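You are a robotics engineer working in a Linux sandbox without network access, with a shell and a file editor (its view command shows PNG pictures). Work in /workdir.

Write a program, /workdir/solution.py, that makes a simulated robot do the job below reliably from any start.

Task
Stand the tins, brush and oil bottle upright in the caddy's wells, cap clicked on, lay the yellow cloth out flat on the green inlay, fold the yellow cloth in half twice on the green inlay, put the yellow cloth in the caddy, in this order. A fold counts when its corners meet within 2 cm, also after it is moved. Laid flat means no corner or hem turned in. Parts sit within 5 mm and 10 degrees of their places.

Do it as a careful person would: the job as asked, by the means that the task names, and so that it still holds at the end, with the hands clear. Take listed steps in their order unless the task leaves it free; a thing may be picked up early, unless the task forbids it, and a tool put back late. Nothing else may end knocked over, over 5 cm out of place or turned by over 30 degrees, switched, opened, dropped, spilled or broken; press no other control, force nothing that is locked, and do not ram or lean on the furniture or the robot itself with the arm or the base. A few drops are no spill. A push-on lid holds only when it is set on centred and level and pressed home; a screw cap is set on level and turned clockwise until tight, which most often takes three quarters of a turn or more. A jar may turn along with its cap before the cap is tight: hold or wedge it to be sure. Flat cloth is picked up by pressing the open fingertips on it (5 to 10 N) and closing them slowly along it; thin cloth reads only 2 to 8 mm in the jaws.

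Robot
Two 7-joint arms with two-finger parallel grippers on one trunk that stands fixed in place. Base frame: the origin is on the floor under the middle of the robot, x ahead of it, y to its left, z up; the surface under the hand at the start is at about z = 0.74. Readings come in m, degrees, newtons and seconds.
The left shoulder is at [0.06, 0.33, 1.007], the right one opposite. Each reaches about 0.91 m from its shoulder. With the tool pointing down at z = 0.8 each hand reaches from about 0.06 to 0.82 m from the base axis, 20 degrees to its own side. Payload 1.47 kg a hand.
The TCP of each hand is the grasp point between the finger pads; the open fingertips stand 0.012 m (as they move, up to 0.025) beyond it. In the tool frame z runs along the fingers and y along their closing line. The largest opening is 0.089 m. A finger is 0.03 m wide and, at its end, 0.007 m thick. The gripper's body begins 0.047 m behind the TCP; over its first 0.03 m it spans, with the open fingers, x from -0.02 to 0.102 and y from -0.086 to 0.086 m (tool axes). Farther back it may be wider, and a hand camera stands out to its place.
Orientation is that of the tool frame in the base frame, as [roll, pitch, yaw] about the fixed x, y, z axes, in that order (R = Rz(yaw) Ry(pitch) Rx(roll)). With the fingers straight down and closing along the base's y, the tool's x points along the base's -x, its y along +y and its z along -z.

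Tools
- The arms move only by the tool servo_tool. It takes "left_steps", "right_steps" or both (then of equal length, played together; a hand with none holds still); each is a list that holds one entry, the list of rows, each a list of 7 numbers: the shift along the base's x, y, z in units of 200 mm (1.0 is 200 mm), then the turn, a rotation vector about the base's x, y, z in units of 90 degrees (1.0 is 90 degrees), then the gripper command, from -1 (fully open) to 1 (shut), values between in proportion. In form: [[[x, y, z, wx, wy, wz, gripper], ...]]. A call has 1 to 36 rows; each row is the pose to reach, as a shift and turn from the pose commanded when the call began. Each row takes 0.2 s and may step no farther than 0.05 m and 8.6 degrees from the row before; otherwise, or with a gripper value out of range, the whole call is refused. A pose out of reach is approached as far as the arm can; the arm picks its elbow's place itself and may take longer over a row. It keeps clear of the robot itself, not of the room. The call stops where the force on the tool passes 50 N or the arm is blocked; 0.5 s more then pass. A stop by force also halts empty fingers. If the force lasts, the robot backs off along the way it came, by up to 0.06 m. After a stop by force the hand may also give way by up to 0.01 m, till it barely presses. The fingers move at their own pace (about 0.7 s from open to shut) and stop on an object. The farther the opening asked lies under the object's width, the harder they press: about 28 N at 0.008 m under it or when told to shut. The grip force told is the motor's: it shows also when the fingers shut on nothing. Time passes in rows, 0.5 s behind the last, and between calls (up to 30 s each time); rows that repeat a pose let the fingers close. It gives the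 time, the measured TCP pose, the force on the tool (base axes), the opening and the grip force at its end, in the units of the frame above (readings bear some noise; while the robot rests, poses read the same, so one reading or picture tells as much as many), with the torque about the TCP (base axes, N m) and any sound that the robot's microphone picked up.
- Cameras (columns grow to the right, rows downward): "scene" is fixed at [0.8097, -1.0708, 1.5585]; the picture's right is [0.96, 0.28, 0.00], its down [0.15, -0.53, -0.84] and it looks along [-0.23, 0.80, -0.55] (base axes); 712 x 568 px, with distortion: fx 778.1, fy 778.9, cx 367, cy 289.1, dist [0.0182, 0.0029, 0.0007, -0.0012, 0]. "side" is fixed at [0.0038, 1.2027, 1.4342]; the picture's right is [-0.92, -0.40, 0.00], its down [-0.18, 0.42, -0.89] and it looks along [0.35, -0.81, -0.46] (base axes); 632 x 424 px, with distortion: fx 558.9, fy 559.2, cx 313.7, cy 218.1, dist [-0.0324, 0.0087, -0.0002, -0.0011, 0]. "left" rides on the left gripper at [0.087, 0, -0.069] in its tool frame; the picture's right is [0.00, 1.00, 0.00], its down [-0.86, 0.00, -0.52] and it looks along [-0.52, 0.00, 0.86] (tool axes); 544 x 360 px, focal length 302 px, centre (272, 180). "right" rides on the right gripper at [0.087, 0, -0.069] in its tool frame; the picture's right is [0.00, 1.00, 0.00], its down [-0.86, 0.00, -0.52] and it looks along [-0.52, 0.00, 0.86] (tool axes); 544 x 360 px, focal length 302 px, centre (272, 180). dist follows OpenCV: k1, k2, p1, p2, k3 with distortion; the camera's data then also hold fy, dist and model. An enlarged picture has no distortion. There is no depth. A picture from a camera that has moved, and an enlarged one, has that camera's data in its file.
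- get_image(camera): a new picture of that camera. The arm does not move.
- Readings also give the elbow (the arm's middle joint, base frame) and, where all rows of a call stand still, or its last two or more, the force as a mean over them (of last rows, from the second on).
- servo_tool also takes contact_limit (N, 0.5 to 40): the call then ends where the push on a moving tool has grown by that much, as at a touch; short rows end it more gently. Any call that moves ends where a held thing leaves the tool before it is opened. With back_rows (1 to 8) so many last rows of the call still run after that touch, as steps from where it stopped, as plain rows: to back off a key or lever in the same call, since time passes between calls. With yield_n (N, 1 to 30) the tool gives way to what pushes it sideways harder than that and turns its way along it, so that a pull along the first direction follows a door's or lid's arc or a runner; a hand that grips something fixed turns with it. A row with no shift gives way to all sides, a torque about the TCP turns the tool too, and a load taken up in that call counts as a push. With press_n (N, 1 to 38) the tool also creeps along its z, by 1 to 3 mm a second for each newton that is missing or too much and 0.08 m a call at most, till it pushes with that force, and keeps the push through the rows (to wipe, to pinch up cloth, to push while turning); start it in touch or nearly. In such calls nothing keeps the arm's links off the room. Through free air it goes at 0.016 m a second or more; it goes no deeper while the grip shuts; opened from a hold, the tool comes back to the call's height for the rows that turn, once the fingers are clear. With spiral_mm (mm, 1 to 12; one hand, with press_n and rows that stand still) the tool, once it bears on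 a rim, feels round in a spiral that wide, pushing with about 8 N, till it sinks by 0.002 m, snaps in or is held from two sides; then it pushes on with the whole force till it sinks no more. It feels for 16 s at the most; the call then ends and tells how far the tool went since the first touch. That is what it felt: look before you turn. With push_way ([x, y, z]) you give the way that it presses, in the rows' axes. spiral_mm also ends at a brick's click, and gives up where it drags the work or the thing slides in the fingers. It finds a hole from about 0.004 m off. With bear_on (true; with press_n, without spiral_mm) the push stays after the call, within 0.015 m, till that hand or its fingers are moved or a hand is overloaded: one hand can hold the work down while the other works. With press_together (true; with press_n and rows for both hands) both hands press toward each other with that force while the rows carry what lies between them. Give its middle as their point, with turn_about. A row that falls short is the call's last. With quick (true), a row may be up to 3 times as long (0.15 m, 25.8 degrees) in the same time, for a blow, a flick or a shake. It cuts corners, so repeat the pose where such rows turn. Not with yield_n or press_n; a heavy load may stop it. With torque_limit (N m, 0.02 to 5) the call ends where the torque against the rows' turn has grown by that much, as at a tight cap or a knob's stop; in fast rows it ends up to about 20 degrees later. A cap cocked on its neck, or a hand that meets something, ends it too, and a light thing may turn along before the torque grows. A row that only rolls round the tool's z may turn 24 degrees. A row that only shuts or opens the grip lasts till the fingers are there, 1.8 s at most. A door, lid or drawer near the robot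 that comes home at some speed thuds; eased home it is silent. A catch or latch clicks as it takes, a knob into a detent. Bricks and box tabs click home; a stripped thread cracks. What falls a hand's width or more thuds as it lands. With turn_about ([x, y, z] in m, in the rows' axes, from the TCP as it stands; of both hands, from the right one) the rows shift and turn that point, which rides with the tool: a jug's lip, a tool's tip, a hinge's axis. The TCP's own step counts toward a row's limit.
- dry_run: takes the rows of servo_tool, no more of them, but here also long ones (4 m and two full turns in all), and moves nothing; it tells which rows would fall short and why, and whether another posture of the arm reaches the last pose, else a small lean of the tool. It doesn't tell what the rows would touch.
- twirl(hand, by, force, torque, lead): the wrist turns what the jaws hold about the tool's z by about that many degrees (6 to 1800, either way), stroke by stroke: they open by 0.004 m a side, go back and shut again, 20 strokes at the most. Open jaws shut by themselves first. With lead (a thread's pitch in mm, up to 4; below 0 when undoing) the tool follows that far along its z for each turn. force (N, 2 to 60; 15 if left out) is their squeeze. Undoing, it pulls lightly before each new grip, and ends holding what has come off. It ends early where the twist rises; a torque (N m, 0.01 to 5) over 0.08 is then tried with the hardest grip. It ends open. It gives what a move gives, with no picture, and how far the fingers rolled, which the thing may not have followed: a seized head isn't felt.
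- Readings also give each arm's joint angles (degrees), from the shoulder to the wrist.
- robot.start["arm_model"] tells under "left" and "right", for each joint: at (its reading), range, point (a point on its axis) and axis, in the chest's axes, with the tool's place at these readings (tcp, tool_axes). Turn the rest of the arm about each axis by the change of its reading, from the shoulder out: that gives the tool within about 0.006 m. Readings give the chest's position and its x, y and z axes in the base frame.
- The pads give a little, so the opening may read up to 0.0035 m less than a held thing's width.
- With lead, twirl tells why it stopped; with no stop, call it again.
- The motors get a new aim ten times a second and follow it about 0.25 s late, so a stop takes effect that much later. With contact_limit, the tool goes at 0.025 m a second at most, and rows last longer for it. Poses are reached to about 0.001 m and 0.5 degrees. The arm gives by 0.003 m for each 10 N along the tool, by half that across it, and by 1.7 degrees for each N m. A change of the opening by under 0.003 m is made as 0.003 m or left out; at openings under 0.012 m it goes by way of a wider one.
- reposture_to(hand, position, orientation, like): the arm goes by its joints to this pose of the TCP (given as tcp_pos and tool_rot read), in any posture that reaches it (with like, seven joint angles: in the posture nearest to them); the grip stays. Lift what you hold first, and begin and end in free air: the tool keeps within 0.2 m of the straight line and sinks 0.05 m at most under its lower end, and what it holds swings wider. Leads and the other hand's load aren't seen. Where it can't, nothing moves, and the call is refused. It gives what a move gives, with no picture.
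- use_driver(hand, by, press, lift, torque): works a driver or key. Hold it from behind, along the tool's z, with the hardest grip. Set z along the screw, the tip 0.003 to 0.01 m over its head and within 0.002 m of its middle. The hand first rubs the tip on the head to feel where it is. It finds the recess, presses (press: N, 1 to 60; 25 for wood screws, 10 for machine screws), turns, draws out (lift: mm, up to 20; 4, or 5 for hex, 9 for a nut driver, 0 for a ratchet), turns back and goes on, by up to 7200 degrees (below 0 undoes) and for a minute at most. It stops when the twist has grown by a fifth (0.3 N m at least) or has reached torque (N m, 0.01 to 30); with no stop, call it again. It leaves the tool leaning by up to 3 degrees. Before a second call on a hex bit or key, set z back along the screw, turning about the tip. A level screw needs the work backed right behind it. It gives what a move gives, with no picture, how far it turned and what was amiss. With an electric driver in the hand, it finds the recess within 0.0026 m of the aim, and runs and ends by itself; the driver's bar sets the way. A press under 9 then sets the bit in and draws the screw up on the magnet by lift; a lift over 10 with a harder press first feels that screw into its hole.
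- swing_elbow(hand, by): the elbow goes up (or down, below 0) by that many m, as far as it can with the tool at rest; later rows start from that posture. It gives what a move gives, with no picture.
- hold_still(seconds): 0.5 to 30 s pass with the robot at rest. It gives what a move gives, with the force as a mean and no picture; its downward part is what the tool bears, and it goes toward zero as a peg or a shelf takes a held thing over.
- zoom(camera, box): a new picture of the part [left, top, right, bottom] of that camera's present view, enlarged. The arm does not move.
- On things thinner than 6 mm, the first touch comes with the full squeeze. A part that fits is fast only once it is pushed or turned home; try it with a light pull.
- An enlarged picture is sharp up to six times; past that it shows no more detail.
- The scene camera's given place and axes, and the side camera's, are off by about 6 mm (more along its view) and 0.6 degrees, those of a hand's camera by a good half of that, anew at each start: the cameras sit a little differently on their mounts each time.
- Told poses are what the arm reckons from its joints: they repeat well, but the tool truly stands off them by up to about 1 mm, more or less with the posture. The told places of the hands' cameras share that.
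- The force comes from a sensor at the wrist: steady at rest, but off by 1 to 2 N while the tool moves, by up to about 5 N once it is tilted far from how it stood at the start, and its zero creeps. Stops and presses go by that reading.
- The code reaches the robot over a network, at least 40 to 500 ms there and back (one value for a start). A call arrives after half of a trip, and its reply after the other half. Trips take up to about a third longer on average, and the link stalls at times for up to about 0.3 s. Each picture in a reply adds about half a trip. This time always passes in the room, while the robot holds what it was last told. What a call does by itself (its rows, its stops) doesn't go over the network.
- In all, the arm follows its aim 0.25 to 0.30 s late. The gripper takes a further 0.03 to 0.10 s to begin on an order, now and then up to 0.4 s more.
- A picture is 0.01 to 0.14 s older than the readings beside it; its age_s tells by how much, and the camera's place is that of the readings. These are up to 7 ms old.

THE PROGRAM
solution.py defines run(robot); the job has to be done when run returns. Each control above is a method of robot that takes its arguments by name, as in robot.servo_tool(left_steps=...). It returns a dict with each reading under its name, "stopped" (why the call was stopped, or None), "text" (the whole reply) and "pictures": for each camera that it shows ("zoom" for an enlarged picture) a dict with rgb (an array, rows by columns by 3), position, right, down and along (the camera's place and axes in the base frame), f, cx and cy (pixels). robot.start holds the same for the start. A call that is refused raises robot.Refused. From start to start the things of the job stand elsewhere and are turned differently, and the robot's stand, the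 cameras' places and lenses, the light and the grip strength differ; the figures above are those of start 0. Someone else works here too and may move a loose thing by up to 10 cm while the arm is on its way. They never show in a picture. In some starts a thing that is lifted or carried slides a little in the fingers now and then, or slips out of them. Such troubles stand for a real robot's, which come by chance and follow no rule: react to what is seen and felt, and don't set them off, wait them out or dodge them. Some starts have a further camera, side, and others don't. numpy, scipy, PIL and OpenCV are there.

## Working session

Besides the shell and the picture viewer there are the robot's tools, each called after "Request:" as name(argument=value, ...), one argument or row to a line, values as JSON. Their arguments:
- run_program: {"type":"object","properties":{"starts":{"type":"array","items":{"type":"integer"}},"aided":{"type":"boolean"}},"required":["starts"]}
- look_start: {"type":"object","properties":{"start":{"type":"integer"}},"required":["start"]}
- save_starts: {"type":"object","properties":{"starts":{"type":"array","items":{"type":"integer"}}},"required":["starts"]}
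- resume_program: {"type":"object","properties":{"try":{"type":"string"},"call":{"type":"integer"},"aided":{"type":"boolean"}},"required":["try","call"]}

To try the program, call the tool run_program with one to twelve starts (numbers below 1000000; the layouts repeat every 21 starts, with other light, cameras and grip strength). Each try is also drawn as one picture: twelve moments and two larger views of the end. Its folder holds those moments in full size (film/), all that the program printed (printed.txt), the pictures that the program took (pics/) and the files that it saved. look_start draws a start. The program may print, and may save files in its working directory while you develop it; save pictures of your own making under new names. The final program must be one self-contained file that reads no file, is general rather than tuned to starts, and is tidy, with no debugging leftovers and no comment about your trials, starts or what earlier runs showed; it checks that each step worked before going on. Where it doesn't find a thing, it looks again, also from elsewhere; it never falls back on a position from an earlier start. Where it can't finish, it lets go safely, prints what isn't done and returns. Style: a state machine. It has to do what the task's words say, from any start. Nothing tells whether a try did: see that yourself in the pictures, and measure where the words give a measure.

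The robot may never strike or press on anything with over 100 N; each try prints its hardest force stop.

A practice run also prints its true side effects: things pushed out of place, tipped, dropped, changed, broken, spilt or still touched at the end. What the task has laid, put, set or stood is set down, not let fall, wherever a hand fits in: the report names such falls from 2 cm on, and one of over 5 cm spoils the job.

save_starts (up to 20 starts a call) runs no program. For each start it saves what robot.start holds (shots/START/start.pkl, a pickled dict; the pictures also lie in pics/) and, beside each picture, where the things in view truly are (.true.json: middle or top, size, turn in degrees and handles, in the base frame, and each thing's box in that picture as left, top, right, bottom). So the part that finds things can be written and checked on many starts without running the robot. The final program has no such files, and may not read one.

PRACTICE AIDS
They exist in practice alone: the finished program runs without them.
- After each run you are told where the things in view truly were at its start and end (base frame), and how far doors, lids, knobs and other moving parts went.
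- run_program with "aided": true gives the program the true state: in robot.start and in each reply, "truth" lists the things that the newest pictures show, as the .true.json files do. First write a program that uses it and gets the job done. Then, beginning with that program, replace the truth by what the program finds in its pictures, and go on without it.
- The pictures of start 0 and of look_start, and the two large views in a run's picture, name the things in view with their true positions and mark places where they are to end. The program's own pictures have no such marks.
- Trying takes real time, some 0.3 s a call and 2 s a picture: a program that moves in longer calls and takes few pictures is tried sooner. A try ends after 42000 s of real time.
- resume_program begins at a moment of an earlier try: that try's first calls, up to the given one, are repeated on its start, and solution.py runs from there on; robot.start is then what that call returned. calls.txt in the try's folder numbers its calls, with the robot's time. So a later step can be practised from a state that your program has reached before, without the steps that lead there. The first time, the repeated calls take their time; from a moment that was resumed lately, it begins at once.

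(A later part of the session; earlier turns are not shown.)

View /workdir/runs/083_start9/s035_folded.png

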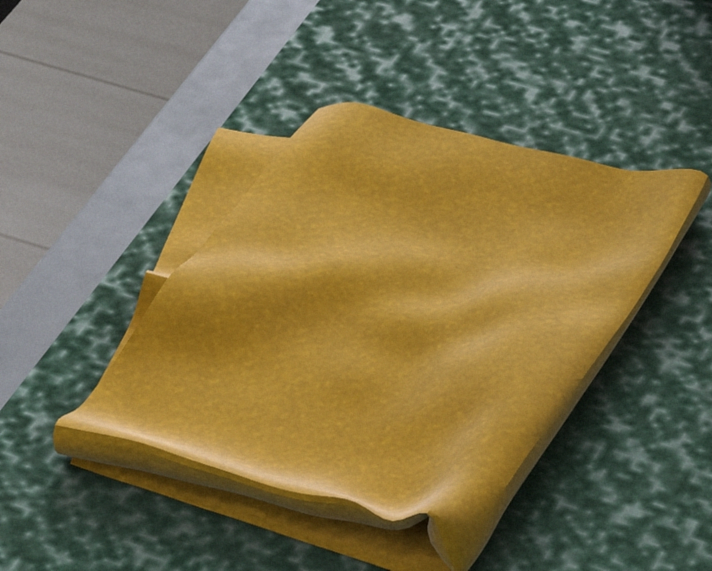

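```bash
cd /workdir; cut -c1-260 runs/083_start9/log.txt | head -90; cat dev/debug.py
```

```text
JOB {'run': '079_start9', 'call': 110}
   inlay 0.307 -0.129 0.29400000000000004 0 [0.54868176, -0.27042677, 0.76477614] 0.15790664794848885 [-0.0018733219488191967, -0.0017039004967375712, 0.004560665706310373, 0.0017871893606833888, 0.00024717513119658125, 0.00037338586973491164]
   caddy [0.54868176, -0.27042677, 0.76477614] 0.15790664794848885 1.0 [-0.00177447, -0.0009133, 0.00138272, 0.00297467, -0.0019998, 0.0018079]
===== get_ready None 0
===== look_at_cloth None 0
#1 servo_tool t=217.8 real2  n3 L[0.4373, 0.051, 1.1163][0, 31, 0] F[0.0, 0.2, 0.1] w0.0888 g0.1 n3 R[0.3605, -0.3796, 1.0801][0, 0, 0] F[0.1, 0.2, -0.3] w0.0888 g0.0
#2 servo_tool t=218.7 real1  n1 L[0.4384, 0.0518, 1.1154][0, 31, 0] F[-0.2, 0.1, 0.3] w0.0888 g0.1
#3 get_image t=None real1 {'camera': 'left'}
#4 servo_tool t=221.4 real2  n3 L[0.3197, 0.0507, 1.1144][0, 31, 0] F[0.3, 0.3, 0.7] w0.0888 g0.0
#5 get_image t=None real1 {'camera': 'left'}
   kept 0 look
   SHEET k0 area 0.510 L [208, 206] W [300, 298] short  over [-22, -49, -70] | open 0.5 c [[25, 349, 0], [27, 57, 0], [31, 50, 0], [30, 346, 0]] pairs [6, 8, 292, 296, 299, 289]
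===== fold_cloth_again None 5
#6 servo_tool t=222.9 real1  n1 R[0.3596, -0.3803, 1.0799][0, 0, 0] F[0.1, 0.1, -0.1] w0.0888 g0.2
#7 servo_tool t=225.3 real2  n4 L[0.292, -0.0644, 1.007][0, 31, 0] F[-0.1, 0.2, 0.1] w0.0888 g0.0
#8 get_image t=None real1 {'camera': 'left'}
   kept 1 side
#9 servo_tool t=228.3 real3  n9 L[0.292, 0.2072, 1.0069][0, 31, 0] F[-0.2, 0.1, 0.2] w0.0888 g0.0
#10 get_image t=None real1 {'camera': 'left'}
   kept 2 side
   SIDES {1: np.float64(302.0), -1: np.float64(300.9)}
#11 dry_run t=None real1 every row is in reach
#12 servo_tool t=233.0 real4  n15 L[0.3494, 0.0718, 0.7867][0, 0, 0] F[0.0, 0.1, 0.2] w0.0723 g0.0 n15 R[0.4974, 0.0726, 0.7896][0, -18, 0] F[0.1, -0.4, -1.2] w0.0723 g0.0
   FOLD line 180.4 [0.4205 0.0722] 0.1429
#13 servo_tool t=234.1 real1  n2 L[0.3491, 0.0715, 0.7688][0, 0, 0] F[0.0, -0.2, 0.1] w0.0723 g0.1 n2 R[0.4975, 0.0734, 0.7735][0, -18, 0] F[0.4, 0.0, -0.2] w0.0723 g0.0
#14 servo_tool t=235.1 real3  n1 L[0.3488, 0.0718, 0.7611][0, 0, 0] F[-0.2, 0.1, 0.7] w0.0723 g0.4 n1 R[0.4967, 0.0723, 0.7646][1, -18, 0] F[0.2, -0.1, -0.4] w0.0723 g0.1
#15 servo_tool t=237.2 real18 {'press_n': 4.45, 'push_way': [0, 0, -1]} n4 L[0.349, 0.0717, 0.7604][0, 0, 0] F[-0.5, 0.7, 4.2] w0.0729 g1.2 n4 R[0.4978, 0.0724, 0.7622][0, -18, 0] F[-0.5, -0.4, 4.9] w0.0729 g1.0
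   press left 4.1 0.09 [-0.3 -0.1]
   press right 5.1 1.09 [-17.7   -0.12]
#16 servo_tool t=239.4 real17 {'press_n': 4.45, 'push_way': [0, 0, -1]} n4 L[0.349, 0.0716, 0.7604][0, 0, 0] F[-0.8, 0.7, 4.4] w0.0729 g0.7 n4 R[0.4976, 0.0728, 0.7623][1, -18, -1] F[0.4, 0.4, 3.0] w0.072 g0.7
   press left 4.3 0.09 [-0.3 -0.1]
   press right 3.2 0.48 [-17.69  -0.94]
#17 servo_tool t=240.9 real13 {'press_n': 4.45, 'push_way': [0, 0, -1]} n4 L[0.349, 0.0716, 0.7604][0, 0, 0] F[-0.7, 0.7, 4.2] w0.0729 g1.3 n4 R[0.4977, 0.0728, 0.7622][1, -18, -1] F[0.1, -0.7, 4.8] w0.072 g0.8
   press left 4.1 0.09 [-0.3 -0.1]
   press right 5.0 0.04 [-17.89  -1.04]
#18 servo_tool t=250.0 real81 {'press_n': 4.45, 'push_way': [0, 0, -1]} n11 L[0.3496, 0.0716, 0.7674][1, 0, 0] F[0.4, 1.1, 4.4] w0.0039 g23.4 n11 R[0.4975, 0.0724, 0.769][0, -18, -1] F[0.8, 0.0, 4.0] w0.0039 g18.1
   NIP 4.5 [0.0039, 0.0039]
#19 servo_tool t=251.4 real14 {'press_n': 3, 'push_way': [0, 0, -1]} n3 L[0.3492, 0.0717, 0.7675][1, 0, 0] F[0.9, 0.3, 2.7] w0.0039 g23.2 n3 R[0.497, 0.0722, 0.769][0, -18, -1] F[0.6, 0.3, 2.6] w0.0039 g17.5
#20 servo_tool t=252.7 real13  n2 L[0.3487, 0.0717, 0.7811][1, 0, 0] F[0.0, 0.1, 0.0] w0.0039 g23.3 n2 R[0.4968, 0.0718, 0.7829][0, -18, -1] F[0.5, 0.0, -0.6] w0.0039 g17.5
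   PINCH 0.0 [0.0039, 0.0039] [[0.601, -0.298, -0.203, 0.0], [0.42, -17.891, -1.485, 0.0]]
#21 get_image t=None real3 {'camera': 'scene'}
    pinched [[22, 315, 1], [30, 83, 1], [37, 70, 0], [29, 315, 0]] tips [[42, 201, 16], [182, 200, 19]]
#22 servo_tool t=259.1 real63  n26 L[0.2965, 0.1731, 0.9228][-90, 0, 0] F[-0.3, 0.0, -0.2] w0.0036 g23.1 n26 R[0.2971, 0.0223, 0.9213][-90, 0, 18] F[0.3, 0.3, -0.3] w0.0039 g18.1
#23 servo_tool t=260.6 real16  n4 L[0.2235, 0.1721, 0.9227][-90, -15, 0] F[0.0, 0.0, -0.2] w0.0036 g22.9 n4 R[0.2233, 0.0222, 0.9216][-90, -15, 18] F[0.4, 0.2, -0.9] w0.0039 g17.2
#24 servo_tool t=262.6 real20  n6 L[0.2234, 0.1733, 0.8113][-90, -15, 0] F[-0.4, 0.0, -0.2] w0.0036 g23.6 n6 R[0.2231, 0.0221, 0.8106][-90, -15, 18] F[0.1, 0.2, -0.7] w0.0039 g17.8
#25 servo_tool t=266.3 real39  n15 L[0.4607, 0.1717, 0.7754][-90, -15, 0] F[0.8, -0.1, 4.5] w0.0039 g23.6 n15 R[0.4586, 0.0223, 0.7762][-90, -15, 18] F[0.4, -0.1, 0.4] w0.0039 g17.5
#26 get_image t=None real3 {'camera': 'scene'}
    laid [[41, 322, 0], [29, 314, 0], [1, 290, 0], [37, 315, 0]] tips [[148, 301, 11], [145, 159, 13]]
#27 servo_tool t=268.6 real20  n1 L[0.4608, 0.1718, 0.7757][-90, -15, 0] F[-0.1, 0.1, 0.0] w0.0141 g0.0 n1 R[0.4582, 0.0221, 0.776][-90, -15, 18] F[0.1, 0.0, -0.6] w0.0141 g0.2
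#28 servo_tool t=270.3 real12  n5 L[0.4577, 0.1723, 0.8241][-90, -15, 0] F[-0.3, 0.1, -0.4] w0.0201 g0.0 n5 R[0.458, 0.0218, 0.8296][-90, -15, 18] F[0.2, -0.2, -1.1] w0.0201 g0.0
===== look_at_cloth None 28
#29 servo_tool t=275.4 real5  n21 L[0.4408, 0.0622, 1.0925][-9, 27, 0] F[-0.4, 0.3, 0.0] w0.0816 g0.1 n21 R[0.3704, -0.3403, 1.0605][-9, -2, 2] F[0.2, 0.2, -0.4] w0.0816 g0.1
#30 servo_tool t=276.6 real1  n2 L[0.4385, 0.0516, 1.1172][0, 31, 0] F[-0.2, 0.3, 0.1] w0.0888 g0.0 n2 R[0.3592, -0.3796, 1.0797][0, 0, 0] F[0.1, 0.5, -0.5] w0.0888 g0.0
#31 servo_tool t=277.6 real1  n1 L[0.4382, 0.0505, 1.115][0, 31, 0] F[-0.3, 0.2, 0.2] w0.0888 g0.1
#32 get_image t=None real1 {'camera': 'left'}
#33 zoom t=None real1 {'camera': 'left', 'box': [151, 166, 348, 296]}
   kept 3 look
   SHEET k3 area 0.263 L [141, 173] W [204, 209] short  over [-3, -109, -100] | open 0.27 c [[41, 322, 0], [29, 314, 1], [1, 290, 0], [37, 315, 0]] pairs [8, 37, 14, 44, 51, 8]
===== press_cloth None 33
#34 get_image t=None real1 {'camera': 'scene'}
#35 zoom t=None real1 {'camera': 'scene', 'box': [331, 228, 450, 323]}
   SHOT folded [[14, 12, 0], [2, 4, 1], [-26, -20, 0], [10, 5, 0]] max 51 w [0.0888, 0.0888]
#36 servo_tool t=280.3 real1  n1 R[0.3597, -0.3798, 1.0802][0, 0, 0] F[0.1, 0.0, 0.4] w0.0888 g0.0
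#37 dry_run t=None real0 every row is in reach
#38 servo_tool t=284.2 real4  n15 L[0.3225, 0.1721, 0.793][-39, 0, 0] F[0.4, 0.4, 0.0] w0.0 g20.9
#39 servo_tool t=285.3 real1  n2 L[0.322, 0.1729, 0.7763][-39, 0, 0] F[0.1, -0.3, -0.1] w0.0 g21.6
#40 servo_tool t=286.4 real4  n1 L[0.3224, 0.1718, 0.7674][-39, 0, 0] F[-0.4, 0.5, -0.1] w0.0 g20.9
#41 servo_tool t=288.0 real10 {'press_n': 5.9, 'push_way': [0, 0, -1]} n4 L[0.3234, 0.1709, 0.7663][-39, 0, 0] F[-0.1, 0.8, 5.0] w0.0 g21.0
   press left 5.1 0.23 [ 0.3  -0.11]
#42 servo_tool t=289.3 real7 {'press_n': 5.9, 'push_way': [0, 0, -1]} n3 L[0.3235, 0.1709, 0.7662][-39, 0, 0] F[-0.7, 1.3, 7.2] w0.0 g21.1
#43 servo_tool t=290.2 real5  n1 L[0.3217, 0.1723, 0.8029][-39, 0, 0] F[-0.3, 0.0, -0.1] w0.0 g21.1
===== look_at_cloth None 43
#44 servo_tool t=294.1 real4  n15 L[0.4392, 0.0505, 1.1175][0, 31, 0] F[-0.6, 0.3, 0.3] w0.0888 g0.1 n15 R[0.3601, -0.3797, 1.0801][0, 0, 0] F[0.3, 0.4, -0.5] w0.0888 g0.0
#45 servo_tool t=295.2 real2  n1 L[0.438, 0.0506, 1.1149][0, 31, 0] F[-0.2, 0.4, -0.2] w0.0888 g0.1
#46 get_image t=None real1 {'camera': 'left'}
#47 zoom t=None real1 {'camera': 'left', 'box': [151, 168, 348, 298]}
   kept 4 look
   SHEET k4 area 0.261 L [140, 173] W [205, 208] short  over [-3, -109, -100] | open 0.27 c [[41, 322, 0], [29, 315, 1], [1, 290, 0], [36, 315, 0]] pairs [9, 38, 14, 43, 51, 7]
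===== stow_cloth None 47
#48 get_image t=None real1 {'camera': 'scene'}
#49 zoom t=None real1 {'camera': 'scene', 'box': [331, 228, 449, 323]}
   SHOT pressed [[14, 12, 0], [2, 4, 1], [-26, -20, 0], [9, 4, 0]] max 51 w [0.0888, 0.0888]
#50 servo_tool t=300.2 real3  n9 L[0.3608, 0.3793, 1.0796][0, 0, 0] F[-0.4, 0.1, 0.0] w0.0888 g0.0
#51 servo_tool t=302.6 real2  n8 R[0.5109, -0.2278, 0.9988][-15, 30, -8] F[-0.3, 0.9, 0.2] w0.0888 g0.0
#52 get_image t=None real1 {'camera': 'right'}
   caddy check [0.8 0.1 0. ] 0.02 0.86
#53 dry_run t=None real0 every row is in reach
#54 servo_tool t=308.1 real5  n18 R[0.4734, 0.0441, 0.891][77, 4, -1] F[0.1, 0.5, -0.4] w0.0507 g0.1
#55 servo_tool t=310.2 real2  n6 R[0.466, 0.0888, 0.7908][92, 0, 0] F[0.1, 0.2, -0.3] w0.0453 g0.0
#56 servo_tool t=311.3 real3  n2 R[0.4669, 0.0893, 0.775][92, 0, 0] F[0.3, 0.4, -0.2] w0.0453 g0.0

# ---- development only
import time as _time, pickle as _pickle
_LOG=open('log.txt','w')
def log(*a):
    print(*a,file=_LOG); _LOG.flush()
_call0=Arms.call
_N=[0]; _T0=_time.time(); TRUTH={}
def _call(self,name,**k):
    t=_time.time()
    try: r=_call0(self,name,**k)
    except Trouble as e:
        log('REFUSED',e); raise
    _N[0]+=1
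    s=f'#{_N[0]} {name} t={r.get("time_s")} real{_time.time()-t:.0f}'
    if name=='servo_tool':
        s+=' '+str({a:b for a,b in k.items() if 'steps' not in a} or '')
        for h in HANDS:
            if h+'_steps' in k:
                s+=f' n{len(k[h+"_steps"][0])} {h[0].upper()}{np.round(self.pose(h)[:3],4).tolist()}{np.round(self.pose(h)[3:6]).astype(int).tolist()} F{r[h+"_wrist_force"]} w{r[h+"_width"]} g{r[h+"_finger_force"]}'
        extra=[l for l in r['text'].split('\n') if not l.startswith(('time_s','left_','right_','chest','left joints','right joints'))]
        if extra: s+=' | '+' '.join(extra)[:200]
    elif name=='dry_run': s+=' '+r['text'][:400]
    else: s+=' '+str(k)
    if r.get('truth'):
        for x in r['truth']:
            TRUTH[x['name']+('T' if 'top' in x else '')]=x
    log(s)
    return r
Arms.call=_call
for _x in []: pass
def truth0(robot):
    for x in robot.start.get('truth',[]): TRUTH[x['name']+('T' if 'top' in x else '')]=x
def logcloth(tag=''):
    if 'yellow cloth' not in TRUTH: return None
    t=TRUTH['yellow cloth']; c=np.array(t['own_corners'])
    log('   CLOTH',tag,t['own_corners'],t['lies_open'],t['top_z'],'sides',np.round(np.linalg.norm(c-np.roll(c,-1,0),axis=1),3))
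    return c

NAMES={POLISH:'polish tin',WAX:'wax tin',BOTTLE:'oil bottle',CAP:'black bottle cap',BRUSH:'dusting brush'}
def logtruth(shape,place):
    t=TRUTH.get(NAMES[shape])
    if t: log('      vs truth',np.round((place[0]-t['centre'])*1000,1),'truth',t['centre'],t['yaw'],t['tilt'])
_K=[0]
def keep(tag,*things):
    _pickle.dump((things,TRUTH.get('yellow cloth')),open(f'k{_K[0]:02d}_{tag}.pkl','wb')); log('   kept',_K[0],tag); _K[0]+=1
def bare(v):
    return {k:x for k,x in v.__dict__.items() if k not in ('tones','colours','clear')}
def logsheet(F,S,views,tag='look'):
    keep(tag,[bare(v) for v in views],(F.inlay.near,F.inlay.right-0.33*(tag=='tray')))
    if S is None: return
    o=np.array([F.inlay.near,F.inlay.right]); t=TRUTH.get('yellow cloth'); s=''
    if t:
        c=np.array(t['own_corners']); d=np.linalg.norm(c[:,None]-c[None],axis=2)
        s=f" | open {t['lies_open']} c {((c-[*o,0.741])*1000).round().astype(int).tolist()} pairs {[round(1000*d[i,j]) for i,j in ((0,3),(1,2),(0,1),(2,3),(0,2),(1,3))]}"
    log(f"   SHEET k{_K[0]-1} area {S.area/LONG/SHORT:.3f} L {[round(1000*S.length(a)) for a in (0.1,0.9)]} W {[round(1000*S.width(a)) for a in (0.1,0.9)]} short {[round(v*1000) for v in S.shortfalls()] if S.nearly_open else ''} over {(F.inlay.overhang(S.border)*1000).round().astype(int).tolist()}"+s)
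def logcloth2(F,tag):
    if 'yellow cloth' not in TRUTH: return
    F.arms.call('get_image',camera='scene'); o=np.array([F.inlay.near,F.inlay.right,0.741])
    log('   ',tag,((np.array(TRUTH['yellow cloth']['own_corners'])-o)*1000).round().astype(int).tolist(),'tips',[((tip_of(F.arms.pose(h))-o)*1000).round().astype(int).tolist() for h in HANDS])
```

```bash
cd /workdir; cat dev/f2.py; python3 dev/f2.py '078*'; python3 dev/f2.py '079*'; ls runs | sed 's/_start.*//' | uniq -c | awk '$1>3' | tr '\n' ' '
```

```text
"""fold 2 by layer: order outer-top, inner-top, inner-bottom, outer-bottom"""
import sys,re,glob,numpy as np
def S(v): return '['+' '.join(f'{x:4.0f}' for x in v)+']'
for pat in sys.argv[1:]:
  for d in sorted(glob.glob('/workdir/runs/'+pat),key=lambda d:int(d.split('start')[-1])):
    L=open(d+'/log.txt').read().split('\n'); on=False; c0=None; pre=None
    for l in L:
        t=l.split()
        if not t: continue
        if t[0]=='=====':
            if t[1]=='fold_cloth_again': on=True; call=t[-1]; nips=[]; P=None; pre=c0; lay=None
            if t[1]=='fold_cloth': flat=c0
        if on and t[0] in('NIP',) or on and t[0]=='PINCH' and t[1]!='0.0': nips.append(t[1]+':'+','.join(f'{1000*float(x):.0f}' for x in re.findall(r'0\.\d+',l.split('[')[1])))
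        if on and t[0]=='SLACK': nips.append('s')
        if on and t[0]=='pinched':
            P=np.array(eval(l.split('pinched')[1].split('tips')[0]),float); m=np.array(eval(l.split('tips')[1]))[:,:2].astype(float)
        if t[0]=='SHEET' and ' c ' in l:
            c0=np.array(eval(re.search(r' c (.*) pairs',l).group(1)),float)
            if on and P is not None and pre is not None:
                u=m[0]-m[1]; u/=np.linalg.norm(u); n=np.array([u[1],-u[0]]); N=(P[:,:2]-m[1])@n
                near=np.argsort(flat[:,0])[:2]   # in fold 1 the near half ends below (inner layer)
                inner=np.isin(np.arange(4),near); top=N<0
                o=[int(np.flatnonzero((inner==a)&(top==b))[0]) for a,b in ((0,1),(1,1),(1,0),(0,0))] if sum(top&inner)==1==sum(top&~inner) else None
                if o:
                    sg=np.sign(u[0]); e=c0-c0.mean(0); N0=(pre[:,:2]-m[1])@n; U0=pre[:,0]-pre[:,0].mean()
                    dm=np.linalg.norm(c0[:,None]-c0[None],axis=2).max()
                    print(d.split('/')[-1].replace('start',''),call,'LR'[int(sg<0)],'n0',S(abs(N0[o])-148.5),'u0',S(U0[o]),'n',S(abs(N[o])),'x',S(e[o,0]),'u',S(sg*e[o,1]),'z',S(c0[o,2]),f'{dm:3.0f}',' '.join(nips))
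            on=False
078_24 748 L n0 [   2    0   -2   -2] u0 [   2    0   -2    0] n [ 116  114  115  115] x [  -4   -2    6    1] u [  -9   -5    6    7] z [   0    4    0    4]  18 s 4.5:10,4
078_25 963 L n0 [   1   -6   -2   -4] u0 [   1   -5   -1    6] n [ 130  111  116  114] x [ -22    4   10    8] u [  15   -4   -8   -3] z [   3    3    5    5]  39 s s s 4.5:4,6
078_27 623 R n0 [  -0   -0   -2    2] u0 [   4   -2   -2    0] n [ 120  114  112  115] x [  -8    5   10   -8] u [   6  -12   -1    7] z [   5   10    2    1]  25 s 4.5:4,5
078_27 951 R n0 [  -4    0   -3    1] u0 [   2   -4   -0    2] n [ 120  115  115  122] x [  -6    2   12   -8] u [   8  -11   -4    6] z [   4   13    4    2]  22 4.5:4,8
078_28 552 L n0 [   4   -1    1   -5] u0 [   2    2   -2   -0] n [ 130  117  118  121] x [ -10    4   14   -7] u [  -1   -6   -5   11] z [   0    2    2    0]  26 s 4.5:4,12 s 4.5:3,4
078_29 731 L n0 [   3    1   -0   -1] u0 [   3    1   -3   -0] n [ 128  119  116  123] x [ -10    2   12   -5] u [   4   -3   -7    5] z [   2    1    0    1]  25 s 4.5:4,4
078_30 313 R n0 [   0   -2   -4   -1] u0 [   0    0   -2    1] n [ 116  114  112  114] x [  -7   -6    8    6] u [   2   -0   -2   -0] z [   0    4    0    1]  16 s 4.5:4,4
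078_30 916 R n0 [   4   -1   -3   -6] u0 [   4    1   -4   -0] n [ 117  112  115  112] x [  -3   -3    4    1] u [   2   -0   -3    2] z [   1    9    0    0]  12 4.5:11,4 4.5:4,4
078_32 392 R n0 [   3   -6    0   -3] u0 [  -2   -4    1    4] n [ 130  114  117  116] x [ -17    3    9    5] u [   8   -2   -4   -0] z [   0    2    2    2]  29 s 4.5:4,4
078_32 661 L n0 [  -2  -15    4   -9] u0 [  -4   -2    0    6] n [ 125  107  120  120] x [ -17   32   18  -32] u [  38  -30  -50   42] z [   4   15    2   -2] 104 4.5:9,11 4.5:9,10 s 4.5:4,10
078_33 457 L n0 [   0   -2   -2   -8] u0 [   0   -6    1    5] n [ 127  116  115  119] x [  -8    4   10   -6] u [  -1   -5   -4   11] z [   5    3    0    0]  21 s s s 4.5:8,4
078_33 795 R n0 [   4    0   -8   -4] u0 [   4   -4   -2    2] n [ 117  114  108  114] x [  -3   -2    7   -3] u [  -1    1   -1    1] z [   6   10    0    4]  14 s s s 4.5:7,10 4.5:4,3
078_35 453 R n0 [  -4   -6    0    2] u0 [   2   -4   -2    4] n [ 123  116  117  129] x [ -10    6   14  -10] u [   6   -6   -9    8] z [   1    3    0    0]  29 4.5:11,4 s 4.5:11,5 s 4.5:4,5
078_35 918 L n0 [   2  -10    0   -7] u0 [  -0   -0   -0    2] n [ 132  108  116  112] x [ -29    7   11   10] u [  17   -5  -11   -1] z [   5    7    0   12]  49 4.5:3,4
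      6 007       5 008       4 009       6 010       6 011       6 028      12 048      12 061      12 078      12 079 
```

```bash
cd /workdir; cat dev/flow.py; python3 dev/flow.py '078*' | cut -c1-420
```

```text
import sys,re,glob,numpy as np
for d in sorted(glob.glob('/workdir/runs/'+sys.argv[1]),key=lambda d:int(d.split('start')[-1])):
    out=[];state=''
    for l in open(d+'/log.txt'):
        t=l.split()
        if not t: continue
        if t[0]=='=====':
            state=t[1]
            m={'settle_cloth':'s','smooth_cloth':'m','fold_cloth_again':'G','press_cloth':'i','square_cloth':'q','fold_cloth':'F','stow_cloth':'STOW'}.get(state)
            if m: out.append(m)
        if t[0]=='choose': out.append('c')
        if t[0]=='PINCH' and state=='spread_cloth' and t[1] in('3','4','8','9'): out.append('p' if t[1] in '34' else 'f')
        if t[0]=='TAUT': out.append(f'({float(t[1])*100:.0f})')
        if t[0]=='TROUBLE': out.append('!')
        if t[0]=='UNWIND': out.append('U')
        if t[0]=='SHEET':
            s=f' {t[1][1:]}:{float(t[3])*100:.0f}'
            m=re.search(r'pairs (.*)',l)
            if m:
                p=eval(m.group(1))
                if max(p)<120: s+=f'<<{max(p)}>>'
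                elif max(p[:2])<60: s+=f'<{p[0]},{p[1]}>'
            out.append(s)
    print(d.split('start')[-1],''.join(out)[:900])
23 UU!U!!!!!!!!!!
24 U!U 0:20! 1:20c(20) 2:30c(22) 3:45c(29) 4:44c(31) 5:44 6:33c(15) 7:64c(41) 8:58c(32) 9:61c(34) 10:60 11:34c(28) 12:75c(26) 13:100m 14:98c(27) 15:99m 16:96c(27) 17:101m 18:98q 19:100q 20:101F 21:52<3,2>G 24:27<<18>> 25:46 26:31c(32)U 27:82c(27) 28:94c(26)U 29:100m 30:98q 31:100F 32:52<11,6>G
25 U!!!U 0:26 1:30c(38) 2:45c(48) 3:49c(25) 4:80c(39)U 5:68c(21) 6:79c(18) 7:79c(21) 8:81 9:33c(35) 10:61c(26) 11:100m 12:93c(26) 13:92c(27) 14:100m 15:98F 16:52<34,11> 17:31c(37) 18:58c(27) 19:100m 20:96c(27) 21:100mU 22:98q 23:100q 24:101F 25:51<10,7>GU 28:27<<39>> 29:44s 30:44c(38) 31:70c(20) 32:77c(22)
27 !U 0:18c(35) 1:62c(20) 2:75c(20) 3:84c(22) 4:84c(23) 5:86 6:30c(44) 7:48c(23) 8:49c(28) 9:100m 10:91s 11:97c(28)U 12:100s 13:100m 14:101q 15:101F 16:52<7,5>G 19:26<<25>> 20:31c(15) 21:64c(25) 22:100m 23:92c(27) 24:100m 25:95c(27) 26:100m 27:98q 28:100q 29:101FU 30:52<11,5>G 33:26<<22>>i 34:26<<22>>STOW 35:24<<21>> 36:26<<21>> 37:37c(47) 38:42c(25)U 39:98m 40:97c(26) 41:99m 42:94c(27)
28 UU 0:27 1:44c(27) 2:84c(36) 3:88c(28)U 4:99m 5:97c(27) 6:100m 7:90c(27) 8:99m 9:96c(27) 10:99mU 11:98q 12:99q 13:100F 14:51<5,7>GU 17:27<<26>> 18:34c(36) 19:55c(23) 20:99m 21:93c(27) 22:99m 23:98c(27) 24:100m 25:96c(27) 26:99m 27:97c(26) 28:100m 29:51 30:45c(33) 31:68c(25) 32:78c(26) 33:96m 34:93c(25) 35:99c(27) 36:100mU 37:88s 38:96c(27) 39:101m 40:99q 41:101q 42:101F
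29  0:23 1:41c(37) 2:44c(25) 3:96m 4:90c(27) 5:99m 6:93c(26) 7:100m 8:97c(27) 9:100m 10:93c(27) 11:99m 12:93c(27) 13:100m 14:96c(27) 15:100m 16:97c(27) 17:101m 18:100q 19:100q 20:100q 21:100F 22:51<3,3>G 25:27<<25>> 26:48s 27:52c(39) 28:47c(20) 29:76c(21) 30:80c(40) 31:74c(23) 32:85c(23) 33:90c(24) 34:87c(23) 35:90 36:32c(47) 37:38c(22) 38:86c(40)! 39:34c(14)
30  0:30c(34) 1:74c(26) 2:100m 3:99q 4:100F 5:51<4,3>G 8:25<<16>>i 9:25<<16>>STOW 10:25<<12>> 11:26<<12>> 12:28c(30) 13:49c(34) 14:77c(27) 15:78c(28)U 16:81 17:33c(29) 18:35c(26) 19:74c(26)U 20:99m 21:55c(26) 22:100c(28) 23:101m 24:93c(26) 25:99m 26:94c(26) 27:100m 28:97q 29:98FU 30:50<5,8>G 33:25<<12>>i 34:25<<11>>STOW 35:24<<16>> 36:26<<16>> 37:32c(27) 38:81c(37)U 39:93c(28)
31 !U 0:18c(36) 1:60c(17)U 2:53 3:45c(28) 4:70c(30) 5:82c(28) 6:84c(26)U 7:97m 8:94c(26) 9:98mU 10:52 11:21 12:28c(28) 13:44c(25) 14:47c(39)U 15:42c(47)U 16:46c(25) 17:96m 18:72c(25) 19:96c(26) 20:96m 21:50c(22) 22:84c(26) 23:96c(26) 24:97m 25:90 26:44c(48) 27:42c(25) 28:81c(23)
32 !U 0:23 1:27c(25)U 2:45c(25) 3:97s 4:97c(25) 5:100m 6:99q 7:100F 8:51<4,9>GU 11:27<<29>>i 12:27<<29>>STOW 13:26<<31>> 14:28<<31>> 15:39c(14) 16:52c(28)U 17:93c(28) 18:100m 19:98q 20:100q 21:101F 22:52<20,22>G 25:29<<104>>s 26:29<<104>>c(17) 27:32c(39) 28:49c(39) 29:60c(21) 30:88c(27) 31:99m 32:97c(23) 33:98m 34:90c(26) 35:98m 36:92c(23) 37:98m 38:92 39:35c(20) 40:86c(26)UU 41:100m 42:96c(27)
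33  0:24c(38) 1:80c(25) 2:98c(27) 3:100m 4:44c(23) 5:98s 6:99c(26) 7:101m 8:100q 9:101q 10:101F 11:52<7,12>G 14:27<<21>> 15:40c(47) 16:44c(45) 17:55c(19) 18:88c(26) 19:98m 20:96c(26) 21:98m 22:98q 23:98qU 24:98q 25:99F 26:51<13,8>G 29:26<<14>>i 30:26<<13>>STOW 31:26<<21>>
34 U 0:18c(21) 1:37c(37) 2:76c(26) 3:68c(35) 4:66c(26) 5:98c(27) 6:98m 7:95c(27) 8:100m 9:94c(27) 10:98m 11:98c(27) 12:99m 13:92c(27) 14:98m 15:97 16:32c(35) 17:90c! 18:90c(27)
35 UU!!U!U 0:21c(41) 1:48c(19) 2:75c(40)U 3:91c(27) 4:101m 5:98q 6:99F 7:51<8,6>G 10:27<<29>> 11:29c(22) 12:73c(24) 13:85c(23) 14:86c(25) 15:87 16:43c(33) 17:96c(38) 18:94c(27) 19:99c(28)U 20:100m 21:98q 22:100q 23:100qU 24:100F 25:52<12,12>G 28:28<<49>> 29:39c(25) 30:87c(26) 31:100m 32:60c(25) 33:99m 34:97q 35:99F 36:51<2,10>G
```

```bash
cd /workdir; python3 dev/flow.py '079*' | cut -c1-420; for d in runs/079*; do echo $d $(grep -o "t=[0-9.]*" $d/log.txt | tail -1) $(grep -c "^#" $d/log.txt); done; cat dev/e9.py; ls dev
```

```text
3 U 0:19c(28) 1:37c(32) 2:48c(35) 3:79c(26) 4:98c(26) 5:99qF 6:51<10,11>G 7:50<21,14> 8:48<17,14> 9:47<26,14> 10:45<24,13> 11:45<24,7> 12:46<40,6> 13:48<26,5>
4 U 0:26 1:28 2:26c(30) 3:74c(38) 4:82c(39) 5:92c(27)U 6:98qF 7:51<23,9>G 8:50<24,10> 9:48<17,11> 10:49<18,17> 11:48<17,21> 12:46<17,20> 13:47<36,21> 14:48<32,20>
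6 U 0:18c(34) 1:66c(38) 2:77c(23) 3:88c(24) 4:89c(24) 5:90 6:45c(38) 7:68c(24)
7 U 0:27 1:34c(27) 2:45c(35) 3:55c(38) 4:93c(26) 5:93c(26) 6:99qF 7:52<11,5>G 8:51<15,4> 9:47<5,5> 10:47<4,7> 11:45<4,16> 12:44<4,19> 13:44<18,18>
8  0:22 1:34c(33) 2:45c(29) 3:60c(14) 4:49s 5:62c(14) 6:87c(27) 7:100qF 8:51<8,2>G 9:51<13,4> 10:48<2,3> 11:50<6,3> 12:50<6,3> 13:47<5,6> 14:48<21,6> 15:50<15,4> 16:49<14,14> 17:49<14,19>
9  0:30c(36)U 1:58c(26) 2:99qF 3:51<4,6>G 4:50<5,9> 5:48<10,9> 6:50<17,19> 7:44<14,10> 8:44<14,7> 9:45<17,8> 10:45<19,13> 11:45<19,14> 12:45<19,10> 13:45<27,10>
10  0:17c(41) 1:48c(26) 2:92c(27) 3:100F 4:51<6,7>G 5:50<11,24> 6:47<17,24> 7:48<18,24> 8:47<19,19> 9:45<18,29> 10:44<13,29> 11:47<13,26> 12:48<13,21> 13:47<13,14>
12 U 0:25c(39) 1:75c(22) 2:52s 3:66c(22) 4:84c(22) 5:56s 6:72c(22)U 7:85c(40)U 8:89c(27) 9:98q 10:100qF 11:51<11,19>G 12:49<26,23> 13:48<27,29> 14:47<27,28> 15:48<25,28>
13 U 0:17c(21) 1:33c(37) 2:68c(26) 3:89c(24) 4:88c(23) 5:89 6:36c(35) 7:71c(19) 8:65c(18) 9:69c(38) 10:96c(27) 11:99c(26) 12:100qF 13:51<7,32>G 14:51<6,33>
14  0:20c(29) 1:50c(38) 2:92c(28) 3:98c(27) 4:100FU 5:51<6,19>G 6:50<5,22> 7:48<6,16> 8:50<7,13> 9:47<6,14> 10:47<4,13> 11:46<5,11> 12:47<4,11> 13:48<7,11> 14:46<10,11> 15:46<10,10>
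16  0:21 1:31c(44) 2:55 3:55c(32) 4:82c(34) 5:94c(27) 6:100qF 7:51<10,11>G 8:50<14,13> 9:48<15,17> 10:49<13,16> 11:49<13,16> 12:47<6,17> 13:47<5,29>
17  0:18c(24) 1:39c(31) 2:54c(26)U 3:94c(27) 4:100c(27) 5:100qF 6:51<20,5>G 7:50<18,9> 8:48<17,9> 9:50<16,15> 10:47<25,12> 11:47<25,11> 12:46<30,11> 13:47<36,9>
runs/079_start10 t=804.2 427
runs/079_start12 t=831.3 458
runs/079_start13 t=864.8 462
runs/079_start14 t=831.9 480
runs/079_start16 t=839.2 421
runs/079_start17 t=831.9 429
runs/079_start3 t=765.2 428
runs/079_start4 t=846.0 473
runs/079_start6 t=509.8 248
runs/079_start7 t=817.0 426
runs/079_start8 t=847.2 492
runs/079_start9 t=739.3 410
import random
def skip_parts(J):
    A=J.arms; J.get_ready(); J.scout.eyes.look('scene')
    b=TRUTH['dusting brush']; q=pinching(Pinch(np.array(b['centre'][:2]),0,0.035),0.743,b['yaw'],0)
    J.scout.travel({'right':q}); A.move({'right':[moved(q,opening=0)]*3})
    q2=pose([J.room.caddy.top[0]+0.0,J.room.caddy.top[1]-0.165,q[2]+0.001],0,0,0)
    A.go({'right':[moved(q,(0,0,0.13),opening=0),moved(q2,(0,0,0.13)),q2,moved(q2,opening=0.025),moved(q2,(0,0,0.15),opening=0.025)]})
class Lab(Job):
    LIMIT=4500
    def get_ready(self):
        if self.room.caddy is None and not hasattr(self,'x'):
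            self.x=1; skip_parts(Job0(self))
        return self.find_inlay
    def look_at_cloth(self):
        if _time.time()-_T0>self.LIMIT: print('time up'); return None
        return Job.look_at_cloth(self)
    def finish(self): self.scout.park(*HANDS)
class Job0:
    def __init__(self,J): self.arms,self.scout,self.room=J.arms,J.scout,J.room; self.get_ready=lambda:Job.get_ready(J)
def run(robot):
    truth0(robot); J=Lab(robot); J.run(); print('done',J.done,'rounds',J.rounds,int(_time.time()-_T0))
a.png
b.png
base0.py
cal.py
cal2.py
cal3.py
cloth1.py
corr10.pkl
corr14.pkl
corr17.pkl
corr2.pkl
corr6.pkl
crn.py
debug.py
e1.py
e2.py
e3.py
e4.py
e5.py
e6.py
e7.py
e8.py
e9.py
env.py
f2.py
fitcaddy.py
flow.py
full.py
jobs.txt
kv.py
l1.py
l2.py
l3.py
l4.py
l5.py
l6.py
l7.py
l8.py
lab0.py
lab1.py
lab2.py
ld.py
lf.py
lg.py
lh.py
li.py
lq.py
ls.py
m1.py
m10.py
m11.py
m12.py
m13.py
m14.py
m15.py
m16.py
m17.py
m2.py
m20.py
m21.py
m22.py
m23.py
m24.py
m25.py
m26.py
m3.py
m4.py
m5.py
m6.py
m7.py
m8.py
m9.py
ma.py
mb.py
mc.py
md.py
mk.sh
old_folder.py
old_folder2.py
pl1.py
res.sh
rounds.py
sheet.py
sheets.py
shots.py
src_ctx4
t1.py
t10.py
t11.py
t12.py
t13.py
t14.py
t15.py
t2.py
t3.py
t4.py
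t5.py
t6.py
t7.py
t8.out
t8.py
t9.py
tops.py
truth.py
variant.txt
```

```bash
cd /workdir; cat src/10_motion.py
```

```text
import collections
import contextlib
import functools
import itertools

import cv2
import numpy as np
from scipy import ndimage
from scipy.spatial.transform import Rotation

# ----------------------------------------------------------------------------
# Geometry of the robot
#
# A hand pose is the vector [x, y, z, face, lean_x, lean_y, opening]: the TCP,
# the azimuth of the camera's side of the hand, the lean of the fingers from
# straight down (degrees, toward where they point) and the jaws' opening.
# ----------------------------------------------------------------------------

HANDS = ("left", "right")
SIDE = {"left": 1, "right": -1}
SHOULDER = {h: np.array([0.06, 0.33 * SIDE[h], 1.007]) for h in HANDS}
WIDE = 0.089
PAD = 0.0147
REACH = 0.632
UP = np.array([0.0, 0.0, 1.0])
CAMERA_MOUNT = np.array([0.087, 0.0, -0.069])


class Trouble(Exception):
    """A step did not work out; the state machine decides what comes next."""


def norm(v):
    return float(np.linalg.norm(v))


def unit(v):
    v = np.asarray(v, float)
    return v / (np.linalg.norm(v) + 1e-12)


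def heading(degrees):
    return np.array([np.cos(np.radians(degrees)), np.sin(np.radians(degrees))])


def azimuth(v):
    return float(np.degrees(np.arctan2(v[1], v[0])))


def wrap(degrees, period=360.0):
    return (degrees + period / 2) % period - period / 2


def across(v):
    return np.array([-v[1], v[0]])


def at(xy, z):
    return np.array([xy[0], xy[1], z], float)


def pose(p, face=0.0, lean=(0.0, 0.0), opening=WIDE):
    """A hand pose. A single number as lean tips the fingers toward the camera's side."""
    if np.isscalar(lean):
        lean = lean * heading(face)
    return np.array([p[0], p[1], p[2], face, lean[0], lean[1], opening], float)


def moved(q, by=(0.0, 0.0, 0.0), z=None, opening=None):
    q = np.array(q, float)
    q[:3] += by
    if z is not None:
        q[2] = z
    if opening is not None:
        q[6] = opening
    return q


def lean_matrix(lean):
    return Rotation.from_rotvec([lean[1], -lean[0], 0.0], degrees=True).as_matrix()


def axes(q):
    """The tool's axes (columns) in the base frame."""
    c, s = heading(q[3])
    return lean_matrix(q[4:6]) @ np.array([[c, s, 0.0], [s, -c, 0.0], [0.0, 0.0, -1.0]])


def face_and_lean(frame, near):
    z = frame[:, 2]
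    lean = unit(z[:2]) * np.degrees(np.arccos(np.clip(-z[2], -1, 1)))
    face = azimuth(lean_matrix(lean).T @ frame[:, 0])
    return near + wrap(face - near), lean


def outward(hand, p):
    return azimuth(np.asarray(p)[:2] - SHOULDER[hand][:2])


def wrist(hand, q):
    z = axes(q)[:, 2]
    flange = q[:3] - 0.247 * z
    d = at(heading(outward(hand, flange)), -0.15)
    return flange - 0.076 * unit(d - (d @ z) * z)


def in_reach(hand, q):
    return (norm(wrist(hand, q) - SHOULDER[hand]) < REACH
            and abs(q[3] - outward(hand, q)) < 160)


def drawn_in(hand, q):
    """The pose, brought toward the shoulder as far as is needed to reach it."""
    excess = norm(wrist(hand, q) - SHOULDER[hand]) - REACH + 0.01
    return moved(q, at(-max(excess, 0) * heading(outward(hand, q)), 0))


def tip_length(opening):
    """How far the fingertips stand beyond the TCP."""
    return 0.025 - 0.0131 * ((opening - 0.017) / 0.072) ** 2


def tip_of(q):
    return q[:3] + tip_length(q[6]) * axes(q)[:, 2]


def by_tip(hand, tip, face, lean=(0.0, 0.0)):
    """The pose that has the shut fingertips at a point, leaned on away from the shoulder until it is in reach."""
    q = pose(tip, face, lean, 0.0)
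    while True:
        q[:3] = tip - tip_length(0.0) * axes(q)[:, 2]
        if norm(wrist(hand, q) - SHOULDER[hand]) < REACH - 0.004 or norm(q[4:6]) > 80:
            return q
        q[4:6] += heading(outward(hand, tip))


@functools.lru_cache(maxsize=256)
def hand_model(opening):
    """Spheres (x, y, z, radius in the tool's axes) that trace the fingers and cover the rest of the hand."""
    half, tip = opening / 2, tip_length(opening)
    parts = []
    for s in (-1, 1):
        for back, thick in ((0, 0.007), (0.011, 0.01), (0.023, 0.013), (0.036, 0.016)):
            parts += [(x, s * (half + y), tip - back, 0) for x in (-PAD, -PAD / 2, 0, PAD / 2, PAD) for y in (0, thick)]
        parts += [(0, s * (half + 0.016), tip - 0.05, 0.016), (0, s * (half + 0.026), -0.062, 0.019),
                  (0, s * 0.022, -0.077, 0.03), (0, s * 0.015, -0.115, 0.04)]
    parts += [(0, 0, -z, 0.048) for z in (0.16, 0.2, 0.24, 0.28)]
    parts += [(*CAMERA_MOUNT, 0.02), (0.06, 0, -0.1, 0.014), (-0.053, 0, -0.112, 0.03)]
    return np.array(parts)


def hand_spheres(q):
    model = hand_model(round(q[6], 3))
    return q[:3] + model[:, :3] @ axes(q).T, model[:, 3]


def lowest(q):
    centres, radii = hand_spheres(q)
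    return (centres[:, 2] - radii).min()


def strain(hand, q):
    """How awkward a pose is for the arm; infinite if it is out of reach."""
    if not in_reach(hand, q):
        return np.inf
    span = norm(wrist(hand, q) - SHOULDER[hand])
    back = -q[4:6] @ heading(outward(hand, q))
    return (max(0, span - 0.57) * 15 + max(0, 0.33 - span) * 15 + max(0, back) / 25
            + max(0, abs(q[3] - outward(hand, q)) - 120) / 40)


def pose_of(hand, p, frame, opening):
    face, lean = face_and_lean(frame, outward(hand, p))
    return pose(p, face, lean, opening)


def wrist_spheres(hand, q):
    """The wrist, with the motor that stands out to one side of it or the other."""
    w = wrist(hand, q)
    side = unit(np.cross(axes(q)[:, 2], at(heading(outward(hand, w)), -0.15)))
    return w + np.outer((-0.11, 0.0, 0.11), side), np.array([0.045, 0.055, 0.045])


def arm_spheres(hand, q):
    """The hand and the forearm, with the elbow taken to be up."""
    centres, radii = hand_spheres(q)
    w = wrist(hand, q)
    span = min(norm(w - SHOULDER[hand]), 0.645)
    along = unit(w - SHOULDER[hand])
    a = (span ** 2 + 0.298 ** 2 - 0.351 ** 2) / (2 * span)
    elbow = SHOULDER[hand] + a * along + np.sqrt(max(0.298 ** 2 - a ** 2, 0)) * unit(UP - along[2] * along)
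    forearm = np.linspace(w, elbow, 8)
    return np.vstack([centres, forearm]), np.concatenate([radii, np.full(8, 0.055)])


def gap_between(a, b):
    distance = np.linalg.norm(a[0][:, None] - b[0][None], axis=2)
    return float((distance - a[1][:, None] - b[1][None]).min())


def arms_gap(left, right):
    return gap_between(arm_spheres("left", left), arm_spheres("right", right))


def by_hand(stations):
    """A list of {hand: pose} as {hand: [poses]}."""
    return {h: [poses[h] for poses in stations] for h in stations[0]}


class Arms:
    """Moves the hands along straight pieces between poses and keeps the last readings."""

    def __init__(self, robot):
        self.robot = robot
        self.readings = robot.start
        self.snaps = 0
        self.opening = {h: 0.0 if robot.start[h + "_finger_force"] > 4 else robot.start[h + "_width"]
                        for h in HANDS}

    def call(self, name, **arguments):
        try:
            reply = getattr(self.robot, name)(**arguments)
        except self.robot.Refused as refusal:
            raise Trouble(f"{name} was refused: {refusal}") from None
        if "left_tcp_pos" in reply:
            self.readings = reply
            self.snaps += any("heard" in line and "snap" in line for line in reply["text"].splitlines())
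        return reply

    def read(self, hand, name):
        return np.array(self.readings[f"{hand}_{name}"], float)

    def width(self, hand):
        return float(self.read(hand, "width"))

    def force(self, hand):
        return self.read(hand, "wrist_force")

    def frame(self, hand):
        return Rotation.from_euler("xyz", self.read(hand, "tool_rot"), degrees=True).as_matrix()

    def pose(self, hand):
        p = self.read(hand, "tcp_pos")
        roll = self.read(hand, "joint angles")[6]
        near = azimuth(p - self.read(hand, "elbow")) + SIDE[hand] * roll
        face, lean = face_and_lean(self.frame(hand), near)
        return pose(p, face, lean, self.opening[hand])

    def rows(self, ways, step, turn):
        """Cuts the ways of one or both hands into rows that they play together."""
        last = {h: self.pose(h) for h in ways}
        rows = {h: [] for h in ways}
        for goals in zip(*ways.values()):
            count = 1
            for h, q in zip(ways, goals):
                d = q - last[h]
                count = max(count, int(np.ceil(norm(d[:3]) / step)),
                            int(np.ceil((abs(d[3]) + norm(d[4:6])) / turn)))
            for h, q in zip(ways, goals):
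                rows[h] += [last[h] + (q - last[h]) * k / count for k in range(1, count + 1)]
                last[h] = q
        return rows

    def steps(self, hand, rows):
        """The rows in the servo's units; each turn is told the way round that follows on from the last."""
        p, frame = self.read(hand, "tcp_pos"), self.frame(hand)
        steps, last = [], np.zeros(3)
        for q in rows:
            turn = Rotation.from_matrix(axes(q) @ frame.T).as_rotvec(degrees=True)
            last = min(turn, turn - 360 * unit(turn), key=lambda t: norm(t - last))
            steps.append([float(v) for v in (*(q[:3] - p) / 0.2, *last / 90, np.clip(1 - 2 * q[6] / WIDE, -1, 1))])
        return [steps]

    def move(self, ways, step=0.045, turn=7.0, **options):
        """Plays ways ({hand: [poses]}); returns why it was stopped, or None."""
        rows = self.rows(ways, step, turn)
        total, done = len(next(iter(rows.values()))), 0
        while done < total:
            count = min(36, total - done)
            for h in rows:
                start = self.pose(h)
                swing = [abs(q[3] - start[3]) + norm(q[4:6] - start[4:6]) for q in rows[h][done:done + count]]
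                count = min([count] + [max(k, 1) for k, s in enumerate(swing) if s > 125])
            part = {h: rows[h][done:done + count] for h in rows}
            reply = self.call("servo_tool", **{h + "_steps": self.steps(h, part[h]) for h in part}, **options)
            for h in part:
                self.opening[h] = part[h][-1][6]
            done += count
            if reply["stopped"]:
                return reply["stopped"]
            if done < total and any(norm(self.read(h, "tcp_pos") - part[h][-1][:3]) > 0.004 for h in part):
                if any(norm(self.read(h, "tcp_pos") - part[h][-1][:3]) > 0.03 for h in part):
                    return "fell short"
                rows, done = self.rows({h: rows[h][done:] for h in rows}, step * 1.02, turn * 1.02), 0
                total = len(next(iter(rows.values())))
        return None

    def go(self, ways, slack=0.012, **options):
        """A move through free air that has to arrive."""
        stopped = self.move(ways, **options)
        for h, way in ways.items():
            q = self.pose(h)
            if norm(q[:3] - way[-1][:3]) > slack or norm(q[3:6] - way[-1][3:6]) > 8:
                raise Trouble(f"the {h} hand did not arrive ({stopped or 'out of reach'})")

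    def can_follow(self, ways):
        """Whether the robot's own check finds all of the ways in reach."""
        for coarse in (1, 1.5, 2, 3):
            rows = self.rows(ways, 0.1 * coarse, 25 * coarse)
            if all(len(part) <= 36 for part in rows.values()):
                break
        steps = {h + "_steps": self.steps(h, part[:36]) for h, part in rows.items()}
        return "every row is in reach" in self.call("dry_run", **steps)["text"]

    def shift(self, hand, by=(0.0, 0.0, 0.0), opening=None, **options):
        return self.move({hand: [moved(self.pose(hand), by, opening=opening)]}, **options)

    def reposture(self, hand, by=(0.0, 0.0, 0.0)):
        """Goes to a plain posture with the elbow up, and shifts the hand on the way."""
        joints = self.read(hand, "joint angles")
        log('   UNWIND', hand, joints)  #DBG
        with contextlib.suppress(Trouble):
            self.call("reposture_to", hand=hand, position=(self.read(hand, "tcp_pos") + by).tolist(),
                      orientation=self.read(hand, "tool_rot").tolist(), like=[0.0, -15.0, 0.0, 115.0, 0.0, *joints[5:].tolist()])
        log('   UNWOUND', hand, self.read(hand, "joint angles"))  #DBG

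    def is_wound_up(self, hand):
        return np.abs(self.read(hand, "joint angles")[[0, 2]]).max() > 135

    def unlock(self, hand):
        """Bends an elbow that has been stretched past straight, which no straight move can do."""
        if self.read(hand, "joint angles")[3] < 25:
            self.shift(hand, 0.06 * UP, step=0.01)
            self.reposture(hand, at(-0.07 * heading(outward(hand, self.pose(hand))), 0.05))
```

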